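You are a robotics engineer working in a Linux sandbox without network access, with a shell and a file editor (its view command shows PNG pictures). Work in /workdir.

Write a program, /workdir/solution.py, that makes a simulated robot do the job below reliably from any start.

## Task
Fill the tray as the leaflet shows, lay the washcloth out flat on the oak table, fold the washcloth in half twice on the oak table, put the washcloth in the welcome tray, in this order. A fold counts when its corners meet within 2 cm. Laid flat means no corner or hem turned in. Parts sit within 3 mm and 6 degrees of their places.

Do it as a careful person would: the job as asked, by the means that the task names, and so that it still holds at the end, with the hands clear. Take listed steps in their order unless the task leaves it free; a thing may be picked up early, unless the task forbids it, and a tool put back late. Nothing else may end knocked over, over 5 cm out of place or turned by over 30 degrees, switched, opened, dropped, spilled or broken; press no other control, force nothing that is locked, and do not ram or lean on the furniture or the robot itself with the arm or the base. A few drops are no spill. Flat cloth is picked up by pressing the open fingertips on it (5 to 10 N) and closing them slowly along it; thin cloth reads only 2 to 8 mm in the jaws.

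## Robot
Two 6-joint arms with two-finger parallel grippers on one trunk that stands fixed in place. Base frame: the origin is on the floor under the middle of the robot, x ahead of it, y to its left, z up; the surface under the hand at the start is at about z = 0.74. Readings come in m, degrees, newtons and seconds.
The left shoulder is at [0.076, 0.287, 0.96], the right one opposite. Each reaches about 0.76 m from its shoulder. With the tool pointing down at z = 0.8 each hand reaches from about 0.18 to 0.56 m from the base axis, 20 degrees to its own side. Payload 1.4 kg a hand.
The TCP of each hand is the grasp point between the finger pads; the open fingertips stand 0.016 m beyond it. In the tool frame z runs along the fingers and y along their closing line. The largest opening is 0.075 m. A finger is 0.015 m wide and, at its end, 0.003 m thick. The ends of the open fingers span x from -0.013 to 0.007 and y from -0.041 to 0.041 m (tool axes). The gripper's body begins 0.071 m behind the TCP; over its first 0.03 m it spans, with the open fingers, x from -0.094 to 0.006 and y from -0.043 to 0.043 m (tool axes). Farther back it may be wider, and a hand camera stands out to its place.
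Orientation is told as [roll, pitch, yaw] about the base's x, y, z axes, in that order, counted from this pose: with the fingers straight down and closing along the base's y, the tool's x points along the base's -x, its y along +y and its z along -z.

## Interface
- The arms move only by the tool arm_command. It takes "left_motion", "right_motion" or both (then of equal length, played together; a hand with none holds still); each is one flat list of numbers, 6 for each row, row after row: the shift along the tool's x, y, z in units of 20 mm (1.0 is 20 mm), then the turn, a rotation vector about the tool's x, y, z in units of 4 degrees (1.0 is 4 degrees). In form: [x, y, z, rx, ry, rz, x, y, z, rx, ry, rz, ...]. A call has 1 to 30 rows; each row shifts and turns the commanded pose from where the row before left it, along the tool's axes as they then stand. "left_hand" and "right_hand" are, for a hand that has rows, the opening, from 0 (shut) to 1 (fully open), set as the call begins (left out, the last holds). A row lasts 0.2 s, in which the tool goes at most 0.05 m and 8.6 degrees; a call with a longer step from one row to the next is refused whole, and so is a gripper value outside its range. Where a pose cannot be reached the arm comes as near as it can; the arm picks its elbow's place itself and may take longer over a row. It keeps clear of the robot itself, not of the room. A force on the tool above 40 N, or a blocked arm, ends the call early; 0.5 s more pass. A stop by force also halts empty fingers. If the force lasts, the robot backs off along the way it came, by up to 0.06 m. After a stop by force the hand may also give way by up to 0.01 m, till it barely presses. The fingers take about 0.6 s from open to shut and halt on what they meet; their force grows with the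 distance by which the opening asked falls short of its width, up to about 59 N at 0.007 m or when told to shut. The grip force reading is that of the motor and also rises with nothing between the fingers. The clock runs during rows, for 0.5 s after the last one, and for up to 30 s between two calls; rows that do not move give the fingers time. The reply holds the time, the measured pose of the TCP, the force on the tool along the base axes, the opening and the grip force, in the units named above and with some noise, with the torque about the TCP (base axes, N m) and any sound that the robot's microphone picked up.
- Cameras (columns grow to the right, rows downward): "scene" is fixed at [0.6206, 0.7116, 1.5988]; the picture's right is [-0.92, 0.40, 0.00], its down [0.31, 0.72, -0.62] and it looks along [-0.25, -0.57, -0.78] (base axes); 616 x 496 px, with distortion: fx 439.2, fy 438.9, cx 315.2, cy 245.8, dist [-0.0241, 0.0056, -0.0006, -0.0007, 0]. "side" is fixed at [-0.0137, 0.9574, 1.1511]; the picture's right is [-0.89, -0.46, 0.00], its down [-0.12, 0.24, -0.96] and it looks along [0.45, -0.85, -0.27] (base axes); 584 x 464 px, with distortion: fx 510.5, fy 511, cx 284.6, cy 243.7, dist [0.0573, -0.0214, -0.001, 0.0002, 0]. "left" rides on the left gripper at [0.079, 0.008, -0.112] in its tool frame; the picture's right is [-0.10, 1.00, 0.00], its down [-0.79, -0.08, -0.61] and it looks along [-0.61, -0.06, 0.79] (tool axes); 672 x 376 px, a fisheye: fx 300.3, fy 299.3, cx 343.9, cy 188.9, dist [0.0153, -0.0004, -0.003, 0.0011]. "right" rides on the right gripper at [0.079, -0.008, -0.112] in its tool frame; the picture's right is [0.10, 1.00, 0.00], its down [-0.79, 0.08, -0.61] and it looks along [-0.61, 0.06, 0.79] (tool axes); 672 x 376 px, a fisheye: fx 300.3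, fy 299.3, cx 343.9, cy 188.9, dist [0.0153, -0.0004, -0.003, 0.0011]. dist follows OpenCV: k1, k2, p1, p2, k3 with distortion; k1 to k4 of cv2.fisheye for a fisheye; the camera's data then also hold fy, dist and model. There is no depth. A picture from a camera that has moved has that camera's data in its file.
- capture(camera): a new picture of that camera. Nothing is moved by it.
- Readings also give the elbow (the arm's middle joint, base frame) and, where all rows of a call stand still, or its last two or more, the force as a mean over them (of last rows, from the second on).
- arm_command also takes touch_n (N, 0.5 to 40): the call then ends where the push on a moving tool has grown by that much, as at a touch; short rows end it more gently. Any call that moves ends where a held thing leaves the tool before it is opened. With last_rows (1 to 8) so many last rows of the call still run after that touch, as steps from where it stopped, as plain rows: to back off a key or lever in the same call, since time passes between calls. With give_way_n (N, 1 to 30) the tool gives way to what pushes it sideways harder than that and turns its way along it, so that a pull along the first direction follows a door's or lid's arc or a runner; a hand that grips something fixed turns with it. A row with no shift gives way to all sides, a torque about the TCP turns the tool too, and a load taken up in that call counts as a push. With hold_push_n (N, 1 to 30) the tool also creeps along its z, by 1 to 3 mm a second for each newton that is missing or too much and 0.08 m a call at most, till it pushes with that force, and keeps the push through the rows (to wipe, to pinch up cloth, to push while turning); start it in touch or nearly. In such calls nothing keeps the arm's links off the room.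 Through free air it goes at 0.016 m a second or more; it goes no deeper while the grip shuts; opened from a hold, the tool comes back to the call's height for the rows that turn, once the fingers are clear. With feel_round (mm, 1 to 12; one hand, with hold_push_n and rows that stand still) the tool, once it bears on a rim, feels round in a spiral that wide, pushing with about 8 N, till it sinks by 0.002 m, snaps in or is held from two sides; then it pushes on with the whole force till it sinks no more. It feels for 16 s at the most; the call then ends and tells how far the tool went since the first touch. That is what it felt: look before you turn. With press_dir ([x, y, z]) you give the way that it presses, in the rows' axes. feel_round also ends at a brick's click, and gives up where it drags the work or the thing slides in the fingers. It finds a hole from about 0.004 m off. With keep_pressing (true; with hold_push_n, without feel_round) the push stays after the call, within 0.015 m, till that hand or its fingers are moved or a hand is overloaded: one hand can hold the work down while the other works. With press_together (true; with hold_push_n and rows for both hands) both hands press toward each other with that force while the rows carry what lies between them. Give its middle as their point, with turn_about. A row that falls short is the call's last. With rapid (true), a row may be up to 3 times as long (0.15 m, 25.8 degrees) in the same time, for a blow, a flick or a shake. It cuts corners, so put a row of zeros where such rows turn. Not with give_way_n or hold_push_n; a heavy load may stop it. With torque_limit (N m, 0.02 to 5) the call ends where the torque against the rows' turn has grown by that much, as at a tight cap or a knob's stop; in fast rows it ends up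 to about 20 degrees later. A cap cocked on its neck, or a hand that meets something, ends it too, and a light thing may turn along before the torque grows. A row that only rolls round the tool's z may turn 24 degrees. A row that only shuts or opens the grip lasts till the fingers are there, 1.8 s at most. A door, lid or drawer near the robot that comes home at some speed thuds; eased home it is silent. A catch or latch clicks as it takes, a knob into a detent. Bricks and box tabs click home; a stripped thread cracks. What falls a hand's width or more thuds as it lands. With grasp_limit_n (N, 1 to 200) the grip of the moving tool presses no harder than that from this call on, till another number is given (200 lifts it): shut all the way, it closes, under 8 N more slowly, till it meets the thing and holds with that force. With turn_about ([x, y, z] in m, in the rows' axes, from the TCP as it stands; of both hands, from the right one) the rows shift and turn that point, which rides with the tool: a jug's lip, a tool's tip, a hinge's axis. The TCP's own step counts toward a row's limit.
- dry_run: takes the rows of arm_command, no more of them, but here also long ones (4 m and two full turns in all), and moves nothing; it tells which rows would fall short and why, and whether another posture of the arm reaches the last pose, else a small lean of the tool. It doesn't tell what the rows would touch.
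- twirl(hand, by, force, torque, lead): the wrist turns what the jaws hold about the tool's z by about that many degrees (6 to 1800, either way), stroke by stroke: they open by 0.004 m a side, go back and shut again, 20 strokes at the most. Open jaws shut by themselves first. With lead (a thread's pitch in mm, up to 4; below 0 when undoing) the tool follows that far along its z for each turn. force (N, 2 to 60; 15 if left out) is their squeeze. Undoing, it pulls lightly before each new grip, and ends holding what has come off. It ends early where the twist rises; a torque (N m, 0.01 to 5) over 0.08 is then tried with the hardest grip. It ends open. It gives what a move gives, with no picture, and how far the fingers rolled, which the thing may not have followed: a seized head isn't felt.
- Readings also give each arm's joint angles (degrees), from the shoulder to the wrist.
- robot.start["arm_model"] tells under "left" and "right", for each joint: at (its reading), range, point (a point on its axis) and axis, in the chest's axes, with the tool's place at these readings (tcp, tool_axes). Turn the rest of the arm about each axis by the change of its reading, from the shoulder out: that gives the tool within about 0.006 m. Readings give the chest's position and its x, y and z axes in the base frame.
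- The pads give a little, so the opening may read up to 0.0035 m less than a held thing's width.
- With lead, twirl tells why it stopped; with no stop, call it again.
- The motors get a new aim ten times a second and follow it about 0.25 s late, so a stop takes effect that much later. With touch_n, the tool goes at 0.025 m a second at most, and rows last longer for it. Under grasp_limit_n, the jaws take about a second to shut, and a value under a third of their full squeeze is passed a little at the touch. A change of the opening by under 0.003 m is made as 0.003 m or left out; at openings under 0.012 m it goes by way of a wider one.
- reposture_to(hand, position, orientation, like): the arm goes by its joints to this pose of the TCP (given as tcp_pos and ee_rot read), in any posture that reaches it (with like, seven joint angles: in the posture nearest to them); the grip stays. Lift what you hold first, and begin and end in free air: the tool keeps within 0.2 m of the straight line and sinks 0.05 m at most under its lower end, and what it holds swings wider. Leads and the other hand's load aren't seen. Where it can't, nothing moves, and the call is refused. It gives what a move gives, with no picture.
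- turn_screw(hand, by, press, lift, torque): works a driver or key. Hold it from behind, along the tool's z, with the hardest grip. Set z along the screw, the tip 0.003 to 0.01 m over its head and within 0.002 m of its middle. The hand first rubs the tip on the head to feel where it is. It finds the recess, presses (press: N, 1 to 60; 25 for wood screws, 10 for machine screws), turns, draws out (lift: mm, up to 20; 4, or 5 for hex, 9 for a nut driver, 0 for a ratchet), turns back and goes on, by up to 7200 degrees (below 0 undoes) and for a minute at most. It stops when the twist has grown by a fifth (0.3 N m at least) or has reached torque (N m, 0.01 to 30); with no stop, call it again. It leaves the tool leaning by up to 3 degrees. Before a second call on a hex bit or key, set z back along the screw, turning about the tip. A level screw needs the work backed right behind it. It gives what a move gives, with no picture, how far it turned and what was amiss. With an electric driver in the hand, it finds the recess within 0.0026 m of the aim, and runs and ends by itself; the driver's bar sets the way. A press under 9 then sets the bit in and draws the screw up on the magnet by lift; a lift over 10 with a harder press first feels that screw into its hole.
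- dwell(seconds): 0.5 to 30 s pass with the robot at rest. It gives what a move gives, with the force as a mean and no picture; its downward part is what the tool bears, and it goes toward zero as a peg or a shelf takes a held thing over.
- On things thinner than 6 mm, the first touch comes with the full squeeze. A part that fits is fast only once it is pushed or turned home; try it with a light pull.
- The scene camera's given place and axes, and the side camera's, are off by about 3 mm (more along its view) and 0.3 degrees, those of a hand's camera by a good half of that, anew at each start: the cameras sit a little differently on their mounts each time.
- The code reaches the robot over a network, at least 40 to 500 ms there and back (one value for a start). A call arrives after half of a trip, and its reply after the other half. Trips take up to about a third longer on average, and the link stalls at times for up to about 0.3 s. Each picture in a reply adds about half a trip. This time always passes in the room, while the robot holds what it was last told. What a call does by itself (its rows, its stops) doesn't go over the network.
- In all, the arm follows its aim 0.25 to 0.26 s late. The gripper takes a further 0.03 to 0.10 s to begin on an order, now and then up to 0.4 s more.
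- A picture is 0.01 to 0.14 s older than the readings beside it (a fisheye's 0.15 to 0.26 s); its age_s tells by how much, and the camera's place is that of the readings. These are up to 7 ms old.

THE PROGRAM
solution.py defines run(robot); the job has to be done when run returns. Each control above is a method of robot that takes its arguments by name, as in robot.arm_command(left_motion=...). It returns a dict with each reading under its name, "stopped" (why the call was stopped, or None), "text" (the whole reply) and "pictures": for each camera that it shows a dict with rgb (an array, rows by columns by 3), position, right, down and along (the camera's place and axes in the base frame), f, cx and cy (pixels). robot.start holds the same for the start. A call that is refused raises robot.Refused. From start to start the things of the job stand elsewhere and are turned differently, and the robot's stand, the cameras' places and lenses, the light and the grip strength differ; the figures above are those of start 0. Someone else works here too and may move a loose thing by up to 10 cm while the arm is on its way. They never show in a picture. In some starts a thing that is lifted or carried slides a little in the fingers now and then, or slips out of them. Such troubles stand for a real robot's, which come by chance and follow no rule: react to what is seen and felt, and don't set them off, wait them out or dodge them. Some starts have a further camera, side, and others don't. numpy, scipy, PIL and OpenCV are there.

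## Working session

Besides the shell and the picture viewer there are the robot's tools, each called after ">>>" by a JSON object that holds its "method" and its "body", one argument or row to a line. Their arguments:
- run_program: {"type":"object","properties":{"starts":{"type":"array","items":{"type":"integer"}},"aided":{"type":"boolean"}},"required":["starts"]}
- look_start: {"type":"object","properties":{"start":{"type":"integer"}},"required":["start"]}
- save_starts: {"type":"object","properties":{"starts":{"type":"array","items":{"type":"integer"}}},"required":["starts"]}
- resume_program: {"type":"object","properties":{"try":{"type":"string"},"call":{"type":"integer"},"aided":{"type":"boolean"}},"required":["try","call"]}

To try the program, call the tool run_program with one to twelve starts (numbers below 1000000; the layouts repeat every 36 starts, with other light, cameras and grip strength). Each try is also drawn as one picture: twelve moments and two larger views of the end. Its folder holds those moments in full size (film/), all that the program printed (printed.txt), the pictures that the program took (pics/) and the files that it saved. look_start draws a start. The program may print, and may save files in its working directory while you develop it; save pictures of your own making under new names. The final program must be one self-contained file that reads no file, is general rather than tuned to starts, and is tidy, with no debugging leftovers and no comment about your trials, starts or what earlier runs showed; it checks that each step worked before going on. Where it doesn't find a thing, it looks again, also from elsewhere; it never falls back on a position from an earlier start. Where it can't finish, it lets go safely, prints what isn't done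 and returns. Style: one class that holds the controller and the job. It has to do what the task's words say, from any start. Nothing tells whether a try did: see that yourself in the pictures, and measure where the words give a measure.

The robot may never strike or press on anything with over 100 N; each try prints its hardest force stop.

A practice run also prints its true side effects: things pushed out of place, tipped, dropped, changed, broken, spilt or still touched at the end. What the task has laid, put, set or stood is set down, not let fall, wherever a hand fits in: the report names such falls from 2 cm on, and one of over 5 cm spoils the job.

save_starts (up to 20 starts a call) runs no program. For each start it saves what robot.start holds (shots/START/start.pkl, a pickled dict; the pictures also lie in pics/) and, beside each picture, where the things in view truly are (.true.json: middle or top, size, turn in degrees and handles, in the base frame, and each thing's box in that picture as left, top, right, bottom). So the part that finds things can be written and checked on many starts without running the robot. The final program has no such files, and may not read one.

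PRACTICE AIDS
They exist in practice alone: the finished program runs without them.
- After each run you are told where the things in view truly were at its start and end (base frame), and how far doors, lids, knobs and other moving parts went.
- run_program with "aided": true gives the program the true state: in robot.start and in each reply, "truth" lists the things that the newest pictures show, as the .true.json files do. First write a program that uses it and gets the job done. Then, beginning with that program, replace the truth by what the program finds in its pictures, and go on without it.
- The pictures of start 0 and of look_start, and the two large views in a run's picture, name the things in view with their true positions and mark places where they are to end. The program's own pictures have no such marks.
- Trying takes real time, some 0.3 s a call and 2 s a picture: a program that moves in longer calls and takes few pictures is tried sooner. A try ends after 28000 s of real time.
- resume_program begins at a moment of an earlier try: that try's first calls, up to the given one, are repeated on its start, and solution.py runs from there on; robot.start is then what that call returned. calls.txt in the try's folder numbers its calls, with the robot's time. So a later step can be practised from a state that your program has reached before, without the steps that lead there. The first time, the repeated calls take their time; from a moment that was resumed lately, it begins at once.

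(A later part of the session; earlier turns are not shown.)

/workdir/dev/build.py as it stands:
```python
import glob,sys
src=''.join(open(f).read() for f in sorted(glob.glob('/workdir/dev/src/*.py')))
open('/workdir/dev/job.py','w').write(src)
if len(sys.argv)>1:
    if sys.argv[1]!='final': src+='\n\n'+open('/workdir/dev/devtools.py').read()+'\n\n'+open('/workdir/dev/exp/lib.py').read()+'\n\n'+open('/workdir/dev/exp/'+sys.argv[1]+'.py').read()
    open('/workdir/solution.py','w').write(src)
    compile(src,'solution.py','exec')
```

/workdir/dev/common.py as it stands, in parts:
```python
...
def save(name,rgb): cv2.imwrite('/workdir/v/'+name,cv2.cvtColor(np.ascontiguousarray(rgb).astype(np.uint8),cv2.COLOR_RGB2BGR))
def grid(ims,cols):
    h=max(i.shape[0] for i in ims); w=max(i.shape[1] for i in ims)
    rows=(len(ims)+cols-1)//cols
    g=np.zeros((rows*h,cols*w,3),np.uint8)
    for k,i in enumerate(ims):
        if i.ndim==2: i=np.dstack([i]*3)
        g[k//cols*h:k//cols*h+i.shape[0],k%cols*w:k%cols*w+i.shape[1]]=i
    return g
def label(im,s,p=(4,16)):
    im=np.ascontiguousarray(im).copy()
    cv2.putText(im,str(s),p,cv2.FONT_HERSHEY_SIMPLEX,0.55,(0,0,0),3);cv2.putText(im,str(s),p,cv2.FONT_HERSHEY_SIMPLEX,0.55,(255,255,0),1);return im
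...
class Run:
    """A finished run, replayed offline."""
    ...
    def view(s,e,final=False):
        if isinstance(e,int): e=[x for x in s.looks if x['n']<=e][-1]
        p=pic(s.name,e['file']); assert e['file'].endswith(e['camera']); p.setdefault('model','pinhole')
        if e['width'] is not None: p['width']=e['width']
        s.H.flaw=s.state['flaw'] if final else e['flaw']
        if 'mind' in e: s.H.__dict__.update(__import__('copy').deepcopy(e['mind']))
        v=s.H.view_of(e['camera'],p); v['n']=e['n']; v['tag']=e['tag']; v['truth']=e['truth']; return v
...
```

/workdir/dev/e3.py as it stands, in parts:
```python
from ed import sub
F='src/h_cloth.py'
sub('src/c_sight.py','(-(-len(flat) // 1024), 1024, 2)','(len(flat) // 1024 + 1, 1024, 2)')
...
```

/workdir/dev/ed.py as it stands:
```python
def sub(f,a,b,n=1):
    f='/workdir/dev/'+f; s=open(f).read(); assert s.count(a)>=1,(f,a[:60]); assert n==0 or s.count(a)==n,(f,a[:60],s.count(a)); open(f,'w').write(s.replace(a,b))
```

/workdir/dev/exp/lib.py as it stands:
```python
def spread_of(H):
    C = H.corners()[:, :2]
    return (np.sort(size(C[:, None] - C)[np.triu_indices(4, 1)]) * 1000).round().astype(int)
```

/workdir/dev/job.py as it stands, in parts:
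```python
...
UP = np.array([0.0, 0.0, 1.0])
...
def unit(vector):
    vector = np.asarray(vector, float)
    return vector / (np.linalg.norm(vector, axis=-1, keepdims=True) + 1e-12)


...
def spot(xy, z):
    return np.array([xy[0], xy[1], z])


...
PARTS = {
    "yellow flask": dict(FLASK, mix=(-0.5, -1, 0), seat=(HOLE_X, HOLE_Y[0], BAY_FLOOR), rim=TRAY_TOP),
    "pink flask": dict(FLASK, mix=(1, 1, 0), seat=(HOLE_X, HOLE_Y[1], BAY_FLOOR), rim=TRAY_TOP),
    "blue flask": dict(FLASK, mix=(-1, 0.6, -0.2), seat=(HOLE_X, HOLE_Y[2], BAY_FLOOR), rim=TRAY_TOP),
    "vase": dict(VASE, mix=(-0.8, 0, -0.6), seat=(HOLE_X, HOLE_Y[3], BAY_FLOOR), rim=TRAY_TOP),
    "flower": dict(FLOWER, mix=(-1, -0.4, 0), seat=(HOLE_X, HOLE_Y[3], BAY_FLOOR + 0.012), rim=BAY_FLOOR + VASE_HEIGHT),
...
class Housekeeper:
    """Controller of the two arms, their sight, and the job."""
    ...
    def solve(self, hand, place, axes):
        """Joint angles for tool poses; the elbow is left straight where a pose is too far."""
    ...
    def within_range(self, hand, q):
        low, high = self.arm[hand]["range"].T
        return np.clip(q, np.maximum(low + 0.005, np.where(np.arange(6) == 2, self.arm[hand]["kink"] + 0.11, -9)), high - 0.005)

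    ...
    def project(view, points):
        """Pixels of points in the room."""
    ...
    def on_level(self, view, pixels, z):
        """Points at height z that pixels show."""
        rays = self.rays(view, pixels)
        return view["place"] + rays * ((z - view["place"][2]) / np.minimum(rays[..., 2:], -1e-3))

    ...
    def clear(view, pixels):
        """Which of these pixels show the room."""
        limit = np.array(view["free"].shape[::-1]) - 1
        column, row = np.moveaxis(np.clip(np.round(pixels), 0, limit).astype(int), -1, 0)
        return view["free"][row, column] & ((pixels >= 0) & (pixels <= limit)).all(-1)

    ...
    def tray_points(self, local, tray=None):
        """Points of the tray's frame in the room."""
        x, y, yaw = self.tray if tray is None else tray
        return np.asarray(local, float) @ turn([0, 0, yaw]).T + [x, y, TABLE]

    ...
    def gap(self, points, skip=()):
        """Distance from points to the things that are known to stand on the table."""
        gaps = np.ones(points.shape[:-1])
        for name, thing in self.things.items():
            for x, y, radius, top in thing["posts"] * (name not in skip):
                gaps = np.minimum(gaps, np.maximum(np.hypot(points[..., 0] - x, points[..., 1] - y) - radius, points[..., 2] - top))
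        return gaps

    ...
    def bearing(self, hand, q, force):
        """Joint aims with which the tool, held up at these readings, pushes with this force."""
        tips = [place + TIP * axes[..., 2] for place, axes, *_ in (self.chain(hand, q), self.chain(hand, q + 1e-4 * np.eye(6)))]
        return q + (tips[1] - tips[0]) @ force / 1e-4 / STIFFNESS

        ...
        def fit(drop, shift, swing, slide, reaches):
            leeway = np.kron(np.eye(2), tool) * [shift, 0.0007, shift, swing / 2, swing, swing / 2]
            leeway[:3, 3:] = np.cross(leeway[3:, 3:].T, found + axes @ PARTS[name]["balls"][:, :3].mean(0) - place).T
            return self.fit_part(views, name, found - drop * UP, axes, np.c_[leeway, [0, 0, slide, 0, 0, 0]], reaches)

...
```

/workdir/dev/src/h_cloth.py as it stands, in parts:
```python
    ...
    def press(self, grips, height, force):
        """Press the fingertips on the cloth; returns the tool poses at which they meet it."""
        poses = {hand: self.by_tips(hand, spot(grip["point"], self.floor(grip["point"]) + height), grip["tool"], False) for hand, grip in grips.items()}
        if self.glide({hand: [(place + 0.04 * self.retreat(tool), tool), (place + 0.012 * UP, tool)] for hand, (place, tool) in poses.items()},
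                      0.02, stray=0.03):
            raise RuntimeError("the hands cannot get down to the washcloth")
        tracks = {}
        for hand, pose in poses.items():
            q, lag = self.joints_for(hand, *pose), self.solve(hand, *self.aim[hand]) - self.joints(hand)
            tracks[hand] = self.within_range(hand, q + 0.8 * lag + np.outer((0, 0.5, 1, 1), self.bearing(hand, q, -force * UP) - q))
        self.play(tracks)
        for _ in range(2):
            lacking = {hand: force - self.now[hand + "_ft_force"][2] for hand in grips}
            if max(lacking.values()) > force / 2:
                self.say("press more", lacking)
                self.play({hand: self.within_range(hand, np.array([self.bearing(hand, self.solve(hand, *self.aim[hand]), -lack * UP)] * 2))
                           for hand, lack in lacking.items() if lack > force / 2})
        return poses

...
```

```bash
cd /workdir/dev; sed -n 1,270p src/c_sight.py | grep -n "def " ; sed -n '/def fit_to_tray/,/def calibrate/p' src/c_sight.py; sed -n '/def tray_edges/,/def fit_to_tray/p' src/c_sight.py; cat common.py | head -50; ls ../runs/065_start11/pics | grep -E "^(270|271|274|305|336|36[0-9])"
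```

```text
5:    def given_axes(picture):
8:    def camera_pose(self, hand, place, axes):
12:    def view_of(self, camera, picture):
25:    def look(self, camera):
28:    def free_pixels(self, hand, width):
43:    def project(view, points):
62:    def rays(view, pixels):
70:    def on_level(self, view, pixels, z):
76:    def sample(image, pixels):
85:    def clear(view, pixels):
92:    def level_grid(low, high, z, cell):
97:    def tints(self, view):
113:    def tray_points(self, local, tray=None):
118:    def tray_local(self, points):
123:    def tray_edges():
140:    def slopes(view, blur):
147:    def edge_pixels(self, view, points, normals, tangents):
156:    def peaks(response, offsets):
164:    def fit_to_tray(self, view, search=0.0, leeway=(0.015, 0.1)):
175:        def response(slopes, pixels, across):
213:    def spot_tray(self, view):
233:    def learn_from(self, view, search=0.0):
244:    def calibrate(self):
250:        def residuals(x):
    def fit_to_tray(self, view, search=0.0, leeway=(0.015, 0.1)):
        """The camera pose under which the tray's edges match the picture, or None.

        search is how many degrees to hunt around first; leeway is the trust in the given pose (m, rad).
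        """
        local, normals, outer = self.tray_edges()
        points, normals = self.tray_points(local), normals @ turn([0, 0, self.tray[2]]).T
        tangents = np.cross(normals, UP)
        against_table = outer & (((view["place"] - points) * normals).sum(1) < 0.01)
        fit = dict(view)

        def response(slopes, pixels, across):
            bright, red = (-(self.sample(slope, pixels) * across).sum(-1) for slope in slopes)
            return np.where(against_table, red, bright)

        if search:
            slopes, best = self.slopes(view, 2.0), -np.inf
            angles = np.radians(np.arange(-search, search + 0.1, 0.5))
            for roll in np.radians(np.arange(-(search // 3), search // 3 + 1) * 2):
                trial = dict(view, axes=view["axes"] @ turn([0, 0, roll]))
                pixels, across = self.edge_pixels(trial, points, normals, tangents)
                du, dv = ((self.project(dict(trial, axes=trial["axes"] @ turn(d)), points) - pixels) / 0.01
                          for d in ([0.01, 0, 0], [0, 0.01, 0]))
                shifted = pixels + angles[:, None, None, None] * du + angles[:, None, None] * dv
                score = np.tanh(response(slopes, shifted, across) / 0.05).sum(-1)
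                if score.max() > best:
                    i, j = np.unravel_index(score.argmax(), score.shape)
                    best, fit["axes"] = score.max(), trial["axes"] @ turn([angles[i], angles[j], 0])
        slopes = self.slopes(view, 0.8)
        prior = np.diag(np.repeat(leeway, 3) ** -2.0)
        for reach in (7, 5, 4, 3, 2.5, 2, 2):
            pixels, across = self.edge_pixels(fit, points, normals, tangents)
            offsets = np.arange(-reach, reach + 0.01, 0.25)
            miss, strength = self.peaks(response(slopes, pixels + offsets[:, None, None] * across, across), offsets)
            seen = self.clear(view, pixels)
            usable = seen & (strength > 0.025)
            effect = np.stack([((self.project(dict(fit, place=fit["place"] + d[:3], axes=turn(d[3:]) @ fit["axes"]), points)
                                 - pixels) * across).sum(1) / 1e-4 for d in np.eye(6) * 1e-4], 1)
            drift = np.r_[fit["place"] - view["place"], twist(fit["axes"] @ view["axes"].T)]
            weight = usable * 2.0
            for _ in range(6):
                information = effect.T @ (effect * weight[:, None])
                change = np.linalg.solve(information + prior, effect.T @ (weight * miss) - prior @ drift)
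                rest = miss - effect @ change
                weight = 2 * usable / (1 + (4 * rest / reach) ** 2)
            fit["place"], fit["axes"] = fit["place"] + change[:3], turn(change[3:]) @ fit["axes"]
        fit["information"], fit["matched"], fit["seen"] = information, (usable & (abs(rest) < 1)).sum(), seen.sum()
        return fit if fit["matched"] > max(70, 0.45 * fit["seen"]) else None

    def spot_tray(self, view):
        """Rough x, y and yaw of the tray from its colour and its dark holes, or None."""
        cell = 0.005
        grid = self.level_grid((0.1, -0.65), (0.85, 0.35), TABLE + TRAY_TOP, cell)
        pixels = self.project(view, grid)
        red, blue, bright = np.moveaxis(self.sample(self.tints(view), pixels), -1, 0)
        seen = self.clear(view, pixels)
        teak = (red > 0.16) & (red < 0.62) & (blue < -0.03) & (bright > -1.7)
        oak = (abs(red) < 0.1) & (abs(blue) < 0.15) & (bright > -0.6)
        x, y = np.meshgrid(np.arange(-44, 45) * cell, np.arange(-44, 45) * cell, indexing="ij")
        best = (0.3, None)
        for yaw in np.radians(np.arange(-30, 31, 3)):
            beyond = np.maximum(abs(x * np.cos(yaw) + y * np.sin(yaw)) - TRAY_HALF[0], abs(y * np.cos(yaw) - x * np.sin(yaw)) - TRAY_HALF[1])
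            inside, ring = np.float32(beyond < 0), np.float32((beyond > 0.005) & (beyond < 0.035))
            score = (cv2.filter2D(np.float32(teak & seen) - np.float32(oak & seen), -1, inside / inside.sum())
                     + cv2.filter2D(np.float32(oak & seen) - np.float32(teak & seen), -1, 0.5 * ring / ring.sum()))
            if score.max() > best[0]:
                best = score.max(), np.r_[grid.reshape(-1, 3)[score.argmax(), :2], yaw]
        return best[1]

    def learn_from(self, view, search=0.0):
        """Fit a hand's picture to the tray and keep it for the calibration."""
        fit = self.fit_to_tray(view, search)
        if fit is not None:
            spread = 4 * np.linalg.inv(fit["information"] + np.eye(6)) + np.diag([0.0005] * 3 + [0.0012] * 3) ** 2
            frame = turn([0, 0, self.tray[2]])
            self.sightings.append(dict(
                hand=view["camera"], q=view["q"], place=frame.T @ (fit["place"] - self.tray_points([0, 0, 0])),
                axes=frame.T @ fit["axes"], weight=np.linalg.cholesky(np.linalg.inv(spread)).T))
        return fit

    def calibrate(self):
    def tray_edges():
        """Points on the edges of the tray's top, their directions off the top, and which are its outline."""
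        points, normals, outer = [], [], []
        for (middle, half_x, half_y), sign, step in (((0, 0.1497, 0.1046), 1, 0.006), (BAY, -1, 0.006), (RECESS, -1, 0.004)):
            for nx, ny in ((1, 0), (-1, 0), (0, 1), (0, -1)):
                run = half_y if nx else half_x
                for t in np.linspace(0.004 - run, run - 0.004, int(2 * run / step)):
                    points.append([middle + nx * half_x + abs(ny) * t, ny * half_y + abs(nx) * t, TRAY_TOP])
                    normals.append([sign * nx, sign * ny, 0])
                    outer.append(sign > 0)
        for y, out in itertools.product(HOLE_Y, toward(np.arange(24) * 15.0)):
            points.append(HOLE_R * out + [HOLE_X, y, TRAY_TOP])
            normals.append(-out)
            outer.append(False)
        return np.array(points), np.array(normals, float), np.array(outer)

    @staticmethod
    def slopes(view, blur):
        """Gradients of brightness and of redness, relative to the local level."""
        image = cv2.GaussianBlur(view["rgb"].astype(np.float32), (0, 0), blur)
        level = cv2.GaussianBlur(image, (0, 0), 6) + 8
        slope = np.stack([cv2.Sobel(image, cv2.CV_32F, 1, 0), cv2.Sobel(image, cv2.CV_32F, 0, 1)], -2) / (8 * level[..., None, :])
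        return [slope @ np.float32(mix) * view["free"][..., None] for mix in ([0.4, 0.45, 0.15], [1.3, -1.7, -0.1])]

    def edge_pixels(self, view, points, normals, tangents):
        """Pixels of edge points and the unit normals of those edges in the picture."""
        pixels = self.project(view, points)
        along = self.project(view, points + 1e-3 * tangents) - pixels
        across = unit(along[:, ::-1] * [1, -1])
        off = self.project(view, points + 1e-3 * normals) - pixels
        return pixels, across * np.sign((off * across).sum(1))[:, None]

    @staticmethod
    def peaks(response, offsets):
        """Offset and strength of the best ridge in each column; strength 0 where it lies at an end."""
        best = (response * np.exp(-0.5 * (offsets[:, None] / offsets[-1]) ** 2)).argmax(0)
        height = response[best, np.arange(response.shape[1])]
        weight = np.clip(response - 0.6 * height, 0, None) * (abs(offsets[:, None] - offsets[best]) <= 1.5)
        inside = (best > 0) & (best < len(offsets) - 1)
        return (weight * offsets[:, None]).sum(0) / (weight.sum(0) + 1e-9), height * inside

    def fit_to_tray(self, view, search=0.0, leeway=(0.015, 0.1)):
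import pickle, json, numpy as np, cv2, glob, os
def start(i): return pickle.load(open(f'/workdir/shots/{i}/start.pkl','rb'))
def truth(i):
    d={}
    for f in sorted(glob.glob(f'/workdir/shots/{i}/pics/*.true.json')):
        for t in json.load(open(f))['things']:
            k=t['name']+(' top' if 'top' in t else '')
            d.setdefault(k,t)
    return d
def save(name,rgb): cv2.imwrite('/workdir/v/'+name,cv2.cvtColor(np.ascontiguousarray(rgb).astype(np.uint8),cv2.COLOR_RGB2BGR))
def grid(ims,cols):
    h=max(i.shape[0] for i in ims); w=max(i.shape[1] for i in ims)
    rows=(len(ims)+cols-1)//cols
    g=np.zeros((rows*h,cols*w,3),np.uint8)
    for k,i in enumerate(ims):
        if i.ndim==2: i=np.dstack([i]*3)
        g[k//cols*h:k//cols*h+i.shape[0],k%cols*w:k%cols*w+i.shape[1]]=i
    return g
def label(im,s,p=(4,16)):
    im=np.ascontiguousarray(im).copy()
    cv2.putText(im,str(s),p,cv2.FONT_HERSHEY_SIMPLEX,0.55,(0,0,0),3);cv2.putText(im,str(s),p,cv2.FONT_HERSHEY_SIMPLEX,0.55,(255,255,0),1);return im
def pic(run,name):
    b=f'/workdir/runs/{run}/pics/{name}'
    d=json.load(open(b+'.json'))
    for k in ('position','right','down','along','dist'): d[k]=np.array(d[k],float)
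    d['rgb']=cv2.cvtColor(cv2.imread(b+'.png'),cv2.COLOR_BGR2RGB)
    return d
def picnames(run,cam=''):
    return sorted(os.path.basename(f)[:-4] for f in glob.glob(f'/workdir/runs/{run}/pics/*{cam}.png'))
class Fake:
    def __init__(s,st): s.start=st
def job(i):
    import job as jb
    return jb.Housekeeper(Fake(start(i)))
np.set_printoptions(linewidth=200,suppress=True,precision=3)
class Run:
    """A finished run, replayed offline."""
    def __init__(s,name):
        import job as jb
        if not os.path.isdir(f'/workdir/runs/{name}'): name=os.path.basename(sorted(glob.glob(f'/workdir/runs/{name}*'))[-1])
        s.name=name; d=pickle.load(open(f'/workdir/runs/{name}/log.pkl','rb')); s.log=d['log']; s.state=d['state']
        s.H=jb.Housekeeper(Fake(d['start'])); s.H.__dict__.update({k:v for k,v in d['state'].items() if k in ('flaw','tray','things','sightings','arm','mount','backdrop')})
        caps=[e for e in s.log if e['kind']=='capture']
        names=sorted(picnames(name),key=lambda n:int(n.split('_')[0]))
        for e,n in zip(caps[::-1],names[::-1]): e['file']=n
        s.looks=[e for e in caps if 'camera' in e]
        T=[t for t in d['start'].get('truth') or [] if t['name']=='welcome tray' and 'top' in t]
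        s.true_tray=np.array(T[0]['top'][:2])+[.047,0] if T else None
    def own(s,p,tray=None):
        if s.true_tray is None: s.true_tray=np.array(truth(int(s.name.split('start')[1].split('_')[0])%36)['welcome tray top']['top'][:2])+[.047,0]
270_right.json
270_right.png
336_right.json
336_right.png
360_right.json
360_right.png
362_right.json
362_right.png
365_right.json
365_right.png
367_right.json
367_right.png
```

```bash
cd /workdir/dev; sed -n 50,75p common.py; cat > t123.py <<'E'
from common import *
import job as jb, inspect, textwrap
R=Run('065_start11'); H=R.H
src=textwrap.dedent(inspect.getsource(jb.Housekeeper.fit_to_tray)).replace('return fit if fit["matched"] > max(70, 0.45 * fit["seen"]) else None','fit["dbg"]=pixels,seen,usable&(abs(rest)<1); return fit')
ns=dict(vars(jb)); exec(src,ns)
ims=[]
for e in R.looks:
    if e['n'] in (271,274,305,336) or (e['tag']=='seat soap' and 360<e['n']<372):
        v=R.view(e); H.tray=e['tray']
        f=ns['fit_to_tray'](H,v,1); print(e['n'],f['matched'],f['seen'])
        im=v['rgb'].copy(); p,s,m=f['dbg']
        for q,a,b in zip(p,s,m):
            if a: cv2.circle(im,tuple(int(x) for x in q),1,(0,255,0) if b else (255,0,0),-1)
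        ims.append(label(im,e['n']))
save('a.png',grid(ims[:4],2))
E
python3 t123.py
```

```text
        if s.true_tray is None: s.true_tray=np.array(truth(int(s.name.split('start')[1].split('_')[0])%36)['welcome tray top']['top'][:2])+[.047,0]
        return s.H.tray_points(np.array(p,float)-[*s.true_tray,.74],tray)
    def view(s,e,final=False):
        if isinstance(e,int): e=[x for x in s.looks if x['n']<=e][-1]
        p=pic(s.name,e['file']); assert e['file'].endswith(e['camera']); p.setdefault('model','pinhole')
        if e['width'] is not None: p['width']=e['width']
        s.H.flaw=s.state['flaw'] if final else e['flaw']
        if 'mind' in e: s.H.__dict__.update(__import__('copy').deepcopy(e['mind']))
        v=s.H.view_of(e['camera'],p); v['n']=e['n']; v['tag']=e['tag']; v['truth']=e['truth']; return v
    def views(s,f=lambda e:True,final=False): return [s.view(e,final) for e in s.looks if f(e)]
def mark(H,v,pts,col=(255,255,0),im=None,r=3,k=1):
    im=v['rgb'].copy() if im is None else im
    for p in H.project(v,np.array(pts,float).reshape(-1,3)): cv2.circle(im,(int((p[0]+.5)*k),int((p[1]+.5)*k)),r,col,1)
    return im
def ortho(H,v,c,half,cell,z=0.742):
    g=H.level_grid((c[0]-half,c[1]-half),(c[0]+half-1e-9,c[1]+half-1e-9),z,cell)[::-1,::-1]
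    px=H.project(v,g); im=H.sample(v['rgb'],px)*np.where(H.sample(v['free'],px)>.99,1,.3)[...,None]
    return np.ascontiguousarray(im.clip(0,255).astype(np.uint8))
def opix(p,c,half,cell): return (int((c[1]+half-p[1])/cell),int((c[0]+half-p[0])/cell))
def fix_corners(R):
    """recompute the reports' corners with the tray's pose as it was after the calibration"""
    import job as jb
    last=[e for e in R.looks if e['flaw'] is not None and all(np.allclose(e['flaw'][h],R.state['flaw'][h]) for h in e['flaw'])][0]
    tray=[e['truth']['welcome tray'] for e in R.log if e['n']<=last['n'] and 'welcome tray' in (e.get('truth') or {})][-1]
    R.to_own=lambda p:R.H.tray_points((np.array(p)-jb.spot(tray['centre'],.74))@jb.turn([0,0,np.radians(tray['yaw']+90)]),last['tray'])
    for e in R.log:
271 155 284
274 118 277
305 113 289
336 113 287
364 157 285
367 133 273
```

View /workdir/v/a.png

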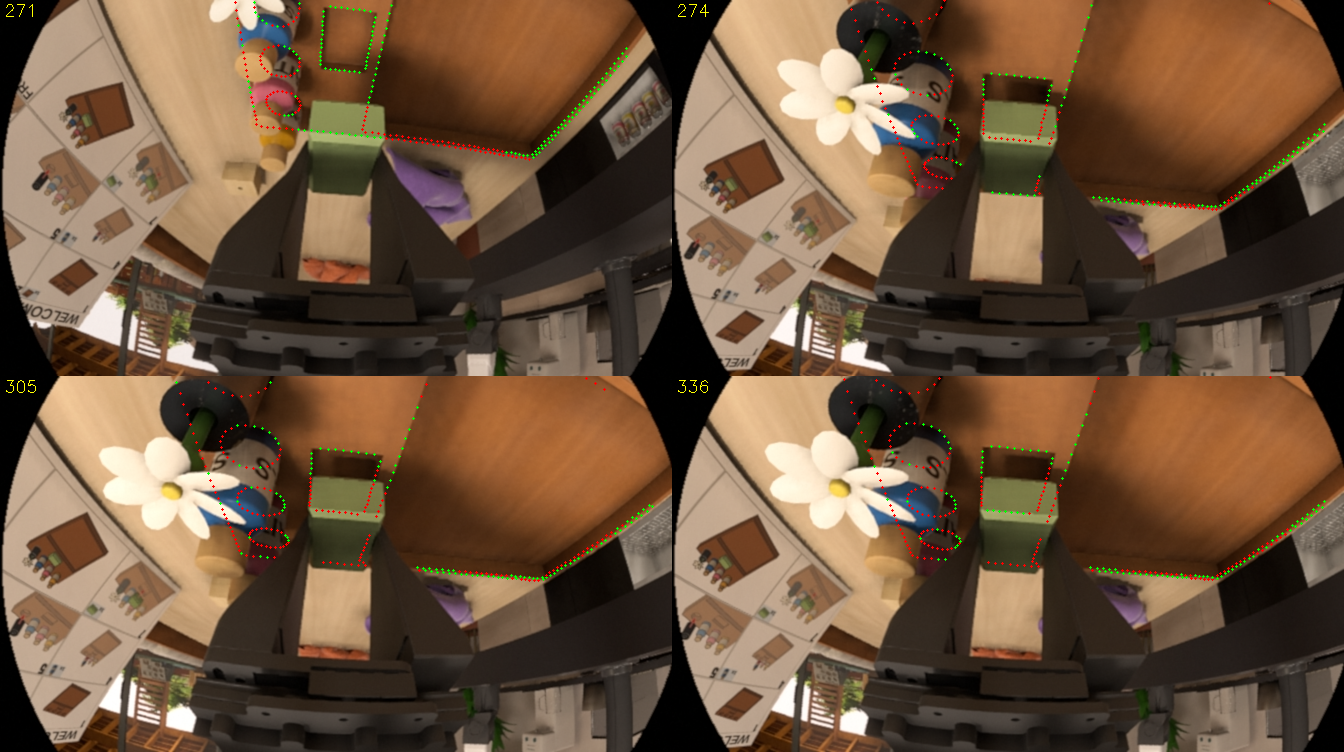

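```bash
cd /workdir/dev; cat > t124.py <<'E'
from common import *
import job as jb, inspect, textwrap, sys
src=textwrap.dedent(inspect.getsource(jb.Housekeeper.fit_to_tray)).replace('return fit if fit["matched"] > max(70, 0.45 * fit["seen"]) else None','return fit')
old=dict(vars(jb)); exec(src,old)
new=dict(vars(jb)); exec(src.replace('    fit = dict(view)\n','    fit = dict(view)\n    hidden = self.gap(points + np.arange(0.004, 0.12, 0.008)[:, None, None] * unit(view["place"] - points)).min(0) < 0\n').replace('seen = self.clear(view, pixels)','seen = self.clear(view, pixels) & ~hidden'),new)
rows={}
for s in (11,2,21,34,8,30):
    R=Run(f'065_start{s}'); H=R.H
    for e in R.looks:
        if e['tag'].startswith('seat') and e['camera']!='scene' and e['mind']['load'] and e['camera']==e['mind']['load']['hand'] or e['tag'] in('tidy',) and e['camera']!='scene':
            v=R.view(e); H.tray=e['tray']
            a,b=(ns['fit_to_tray'](H,v,1) for ns in (old,new))
            name=e['tag'][5:] if e['tag']!='tidy' else 'soap'
            p=H.tray_points(jb.spot(jb.PARTS[name]['seat'],.022))
            d=H.on_level(v,H.project(a,p),p[2])-H.on_level(v,H.project(b,p),p[2])
            rows.setdefault(e['tag'],[]).append((a['matched'],a['matched']/max(a['seen'],1),b['matched'],b['matched']/max(b['seen'],1),np.linalg.norm(d)*1000))
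for k,r in rows.items():
    r=np.array(r); print(k,len(r),'min',r.min(0).round(2),'p10',np.percentile(r,10,0).round(2),'med',np.median(r,0).round(2),'max d',r[:,4].max().round(2))
E
python3 t124.py
```

```text
seat yellow flask 18 min [63.    0.58 63.    0.58  0.  ] p10 [72.8   0.61 72.8   0.61  0.  ] med [112.     0.77 112.     0.77   0.  ] max d 0.0
seat pink flask 18 min [108.     0.57 108.     0.62   0.  ] p10 [111.4    0.58 110.1    0.63   0.01] med [126.     0.66 122.5    0.72   0.05] max d 0.22
seat blue flask 18 min [103.     0.6   97.     0.69   0.01] p10 [105.4    0.61  97.7    0.7    0.03] med [127.     0.64 119.     0.74   0.04] max d 0.28
seat vase 22 min [70.    0.57 57.    0.74  0.03] p10 [103.9    0.6   93.5    0.78   0.03] med [136.5    0.64 127.     0.81   0.05] max d 0.13
seat flower 32 min [121.     0.55 106.     0.78   0.02] p10 [133.4    0.6  118.2    0.82   0.03] med [168.5    0.67 158.     0.89   0.07] max d 0.42
seat soap 24 min [113.     0.39 104.     0.57   0.01] p10 [117.3    0.44 108.4    0.64   0.02] med [155.5    0.64 133.5    0.77   0.1 ] max d 0.49
tidy 25 min [0. 0. 0. 0. 0.] p10 [44.8   0.48 26.2   0.64  0.01] med [129.     0.6   98.     0.84   0.12] max d 2.2
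```

```bash
cd /workdir/dev; python3 - <<'E'
from ed import sub
f='src/c_sight.py'
sub(f,'''        fit = dict(view)

        def response''','''        hidden = self.gap(points + np.arange(0.004, 0.12, 0.008)[:, None, None] * unit(view["place"] - points)).min(0) < 0
        fit = dict(view)

        def response''')
sub(f,'''            seen = self.clear(view, pixels)
            usable = seen & (strength''','''            seen = self.clear(view, pixels) & ~hidden
            usable = seen & (strength''')
sub(f,'max(70, 0.45 * fit["seen"])','max(55, 0.48 * fit["seen"])')
f='src/h_cloth.py'
sub(f,'''            tracks[hand] = self.within_range(hand, q + 0.8 * lag + np.outer((0, 0.5, 1, 1), self.bearing(hand, q, -force * UP) - q))
''','''            down = np.linspace(self.solve(hand, *self.aim[hand]), q + 0.8 * lag, 4)[1:]
            tracks[hand] = self.within_range(hand, np.r_[down, down[-1] + np.outer((0.5, 1, 1), self.bearing(hand, q, -force * UP) - q)])
''')
E
sed -n '/def press(/,/def pinch(/p' src/h_cloth.py; cat src/f_find.py | sed -n 1,60p
```

```text
    def press(self, grips, height, force):
        """Press the fingertips on the cloth; returns the tool poses at which they meet it."""
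        poses = {hand: self.by_tips(hand, spot(grip["point"], self.floor(grip["point"]) + height), grip["tool"], False) for hand, grip in grips.items()}
        if self.glide({hand: [(place + 0.04 * self.retreat(tool), tool), (place + 0.012 * UP, tool)] for hand, (place, tool) in poses.items()},
                      0.02, stray=0.03):
            raise RuntimeError("the hands cannot get down to the washcloth")
        tracks = {}
        for hand, pose in poses.items():
            q, lag = self.joints_for(hand, *pose), self.solve(hand, *self.aim[hand]) - self.joints(hand)
            down = np.linspace(self.solve(hand, *self.aim[hand]), q + 0.8 * lag, 4)[1:]
            tracks[hand] = self.within_range(hand, np.r_[down, down[-1] + np.outer((0.5, 1, 1), self.bearing(hand, q, -force * UP) - q)])
        self.play(tracks)
        for _ in range(2):
            lacking = {hand: force - self.now[hand + "_ft_force"][2] for hand in grips}
            if max(lacking.values()) > force / 2:
                self.say("press more", lacking)
                self.play({hand: self.within_range(hand, np.array([self.bearing(hand, self.solve(hand, *self.aim[hand]), -lack * UP)] * 2))
                           for hand, lack in lacking.items() if lack > force / 2})
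        return poses

    def pinch(self, grips, height=0.002, least=0.001):

    # ------------------------------------------------------------------ finding the parts

    def likeness(self, view, name):
        """Per pixel, from 0 to 1: how much it has the colour of a thing."""
        if view.get("sought") != name:
            red, blue, bright = np.moveaxis(self.tints(view), -1, 0)
            off_wood = red + blue
            if name == "yellow flask":
                like = ramp(-off_wood, 0.12, 0.3) * ramp(red, 0.05, 0.15)
            elif name == "pink flask":
                like = ramp(off_wood, 0.18, 0.38) * ramp(red - blue, 0, 0.15) * ramp(blue, -0.25, -0.1)
            elif name == "blue flask":
                like = ramp(blue - red, 0.25, 0.45) * ramp(off_wood, 0.35, 0.25) * ramp(bright, -0.1, -0.4)
            elif name == "soap":
                like = ramp(-off_wood, 0.07, 0.18) * ramp(red, 0.08, 0)
            elif name == "flower":
                like = ramp(-off_wood, 0.15, 0.35) * ramp(red, -0.05, -0.2)
            elif name == "cloth":
                like = ramp(off_wood, 0.3, 0.5) * ramp(blue - red, 0.05, 0.2) * ramp(blue, 0.25, 0.4)
            elif name == "vase":
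                around = cv2.morphologyEx(bright, cv2.MORPH_CLOSE, np.ones((91, 91), np.uint8))
                like = ramp(around - bright, 0.35, 0.7) * ramp(red, 0.25, 0.15) * ramp(abs(off_wood), 0.3, 0.2) * ramp(blue - red, 0.55, 0.4)
            else:
                like = ramp(abs(off_wood), 0.25, 0.15) * ramp(abs(red), 0.3, 0.2)
            view.update(sought=name, likeness=np.float32(like))
        return view["likeness"]

    def pinholes(self, view):
        """Per pixel, from 0 to 1: how much it is a small dark hole in a lighter face."""
        bright = np.ascontiguousarray(self.tints(view)[..., 2])
        lines = [np.ones((1, 15)), np.ones((15, 1)), np.eye(11), np.eye(11)[::-1]]
        around = np.min([cv2.morphologyEx(bright, cv2.MORPH_CLOSE, np.uint8(line)) for line in lines], 0)
        return cv2.dilate(np.float32(ramp(around - bright, 0.15, 0.6)), np.ones((5, 5), np.uint8))

    def mark(self, view, name, place, axes, reach):
        """A part's mark: its point, the shift in pixels at which a picture shows it, and how it stands out (-inf if out of sight)."""
        height, radius, tint = PARTS[name]["mark"]
        point = place + height * axes[:, 2]
        sight = unit(view["place"] - point)
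        if sight @ axes[:, 2] < 0.15 or not self.in_sight(view, point[None])[0]:
            return point, np.zeros(2), -np.inf
        circle = radius * toward(np.arange(12) * 30.0)[:, :2] @ np.linalg.svd([sight if name == "flower" else axes[:, 2]])[2][1:]
        marks = np.linspace(-reach, reach, 2 * int(min(2 * reach, 16)) + 1)
        shifts = np.stack(np.meshgrid(marks, marks), -1).reshape(-1, 1, 2)
        inner, outer = (self.sample(self.tints(view), self.project(view, point + ring) + shifts)
                        for ring in (np.concatenate([0.2 * circle[::3], 0.6 * circle]), 1.5 * circle))
        depth = np.partition(outer[..., tint], 2, axis=1)[:, 2] - inner[..., tint].mean(1)
        if name == "flower":
            depth *= 2 * ramp(np.median(inner[..., 2], 1) - outer[..., 2].max(1), -0.7, -0.45)
        weight = np.clip(depth - 0.6 * depth.max(), 1e-9, None) * (size(shifts[:, 0] - shifts[depth.argmax()]) < 5)
        return point, weight @ shifts[:, 0] / weight.sum(), depth.max()

    def outline(self, view, name, place, axes):
        """Where a part's tinted surface ends in a picture: points, outward normals and lengths; and its facets."""
        part = PARTS[name]
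        points = place + part["mesh"] @ axes.T
        pixels = self.project(view, points)
        after, beside = np.roll(points, -1, 1), np.roll(pixels, -1, 1)
        one, two = beside[1:] - pixels[:-1], pixels[1:] - beside[:-1]
```

```bash
cd /workdir/dev; python3 build.py all
```

```text
(no output)
```

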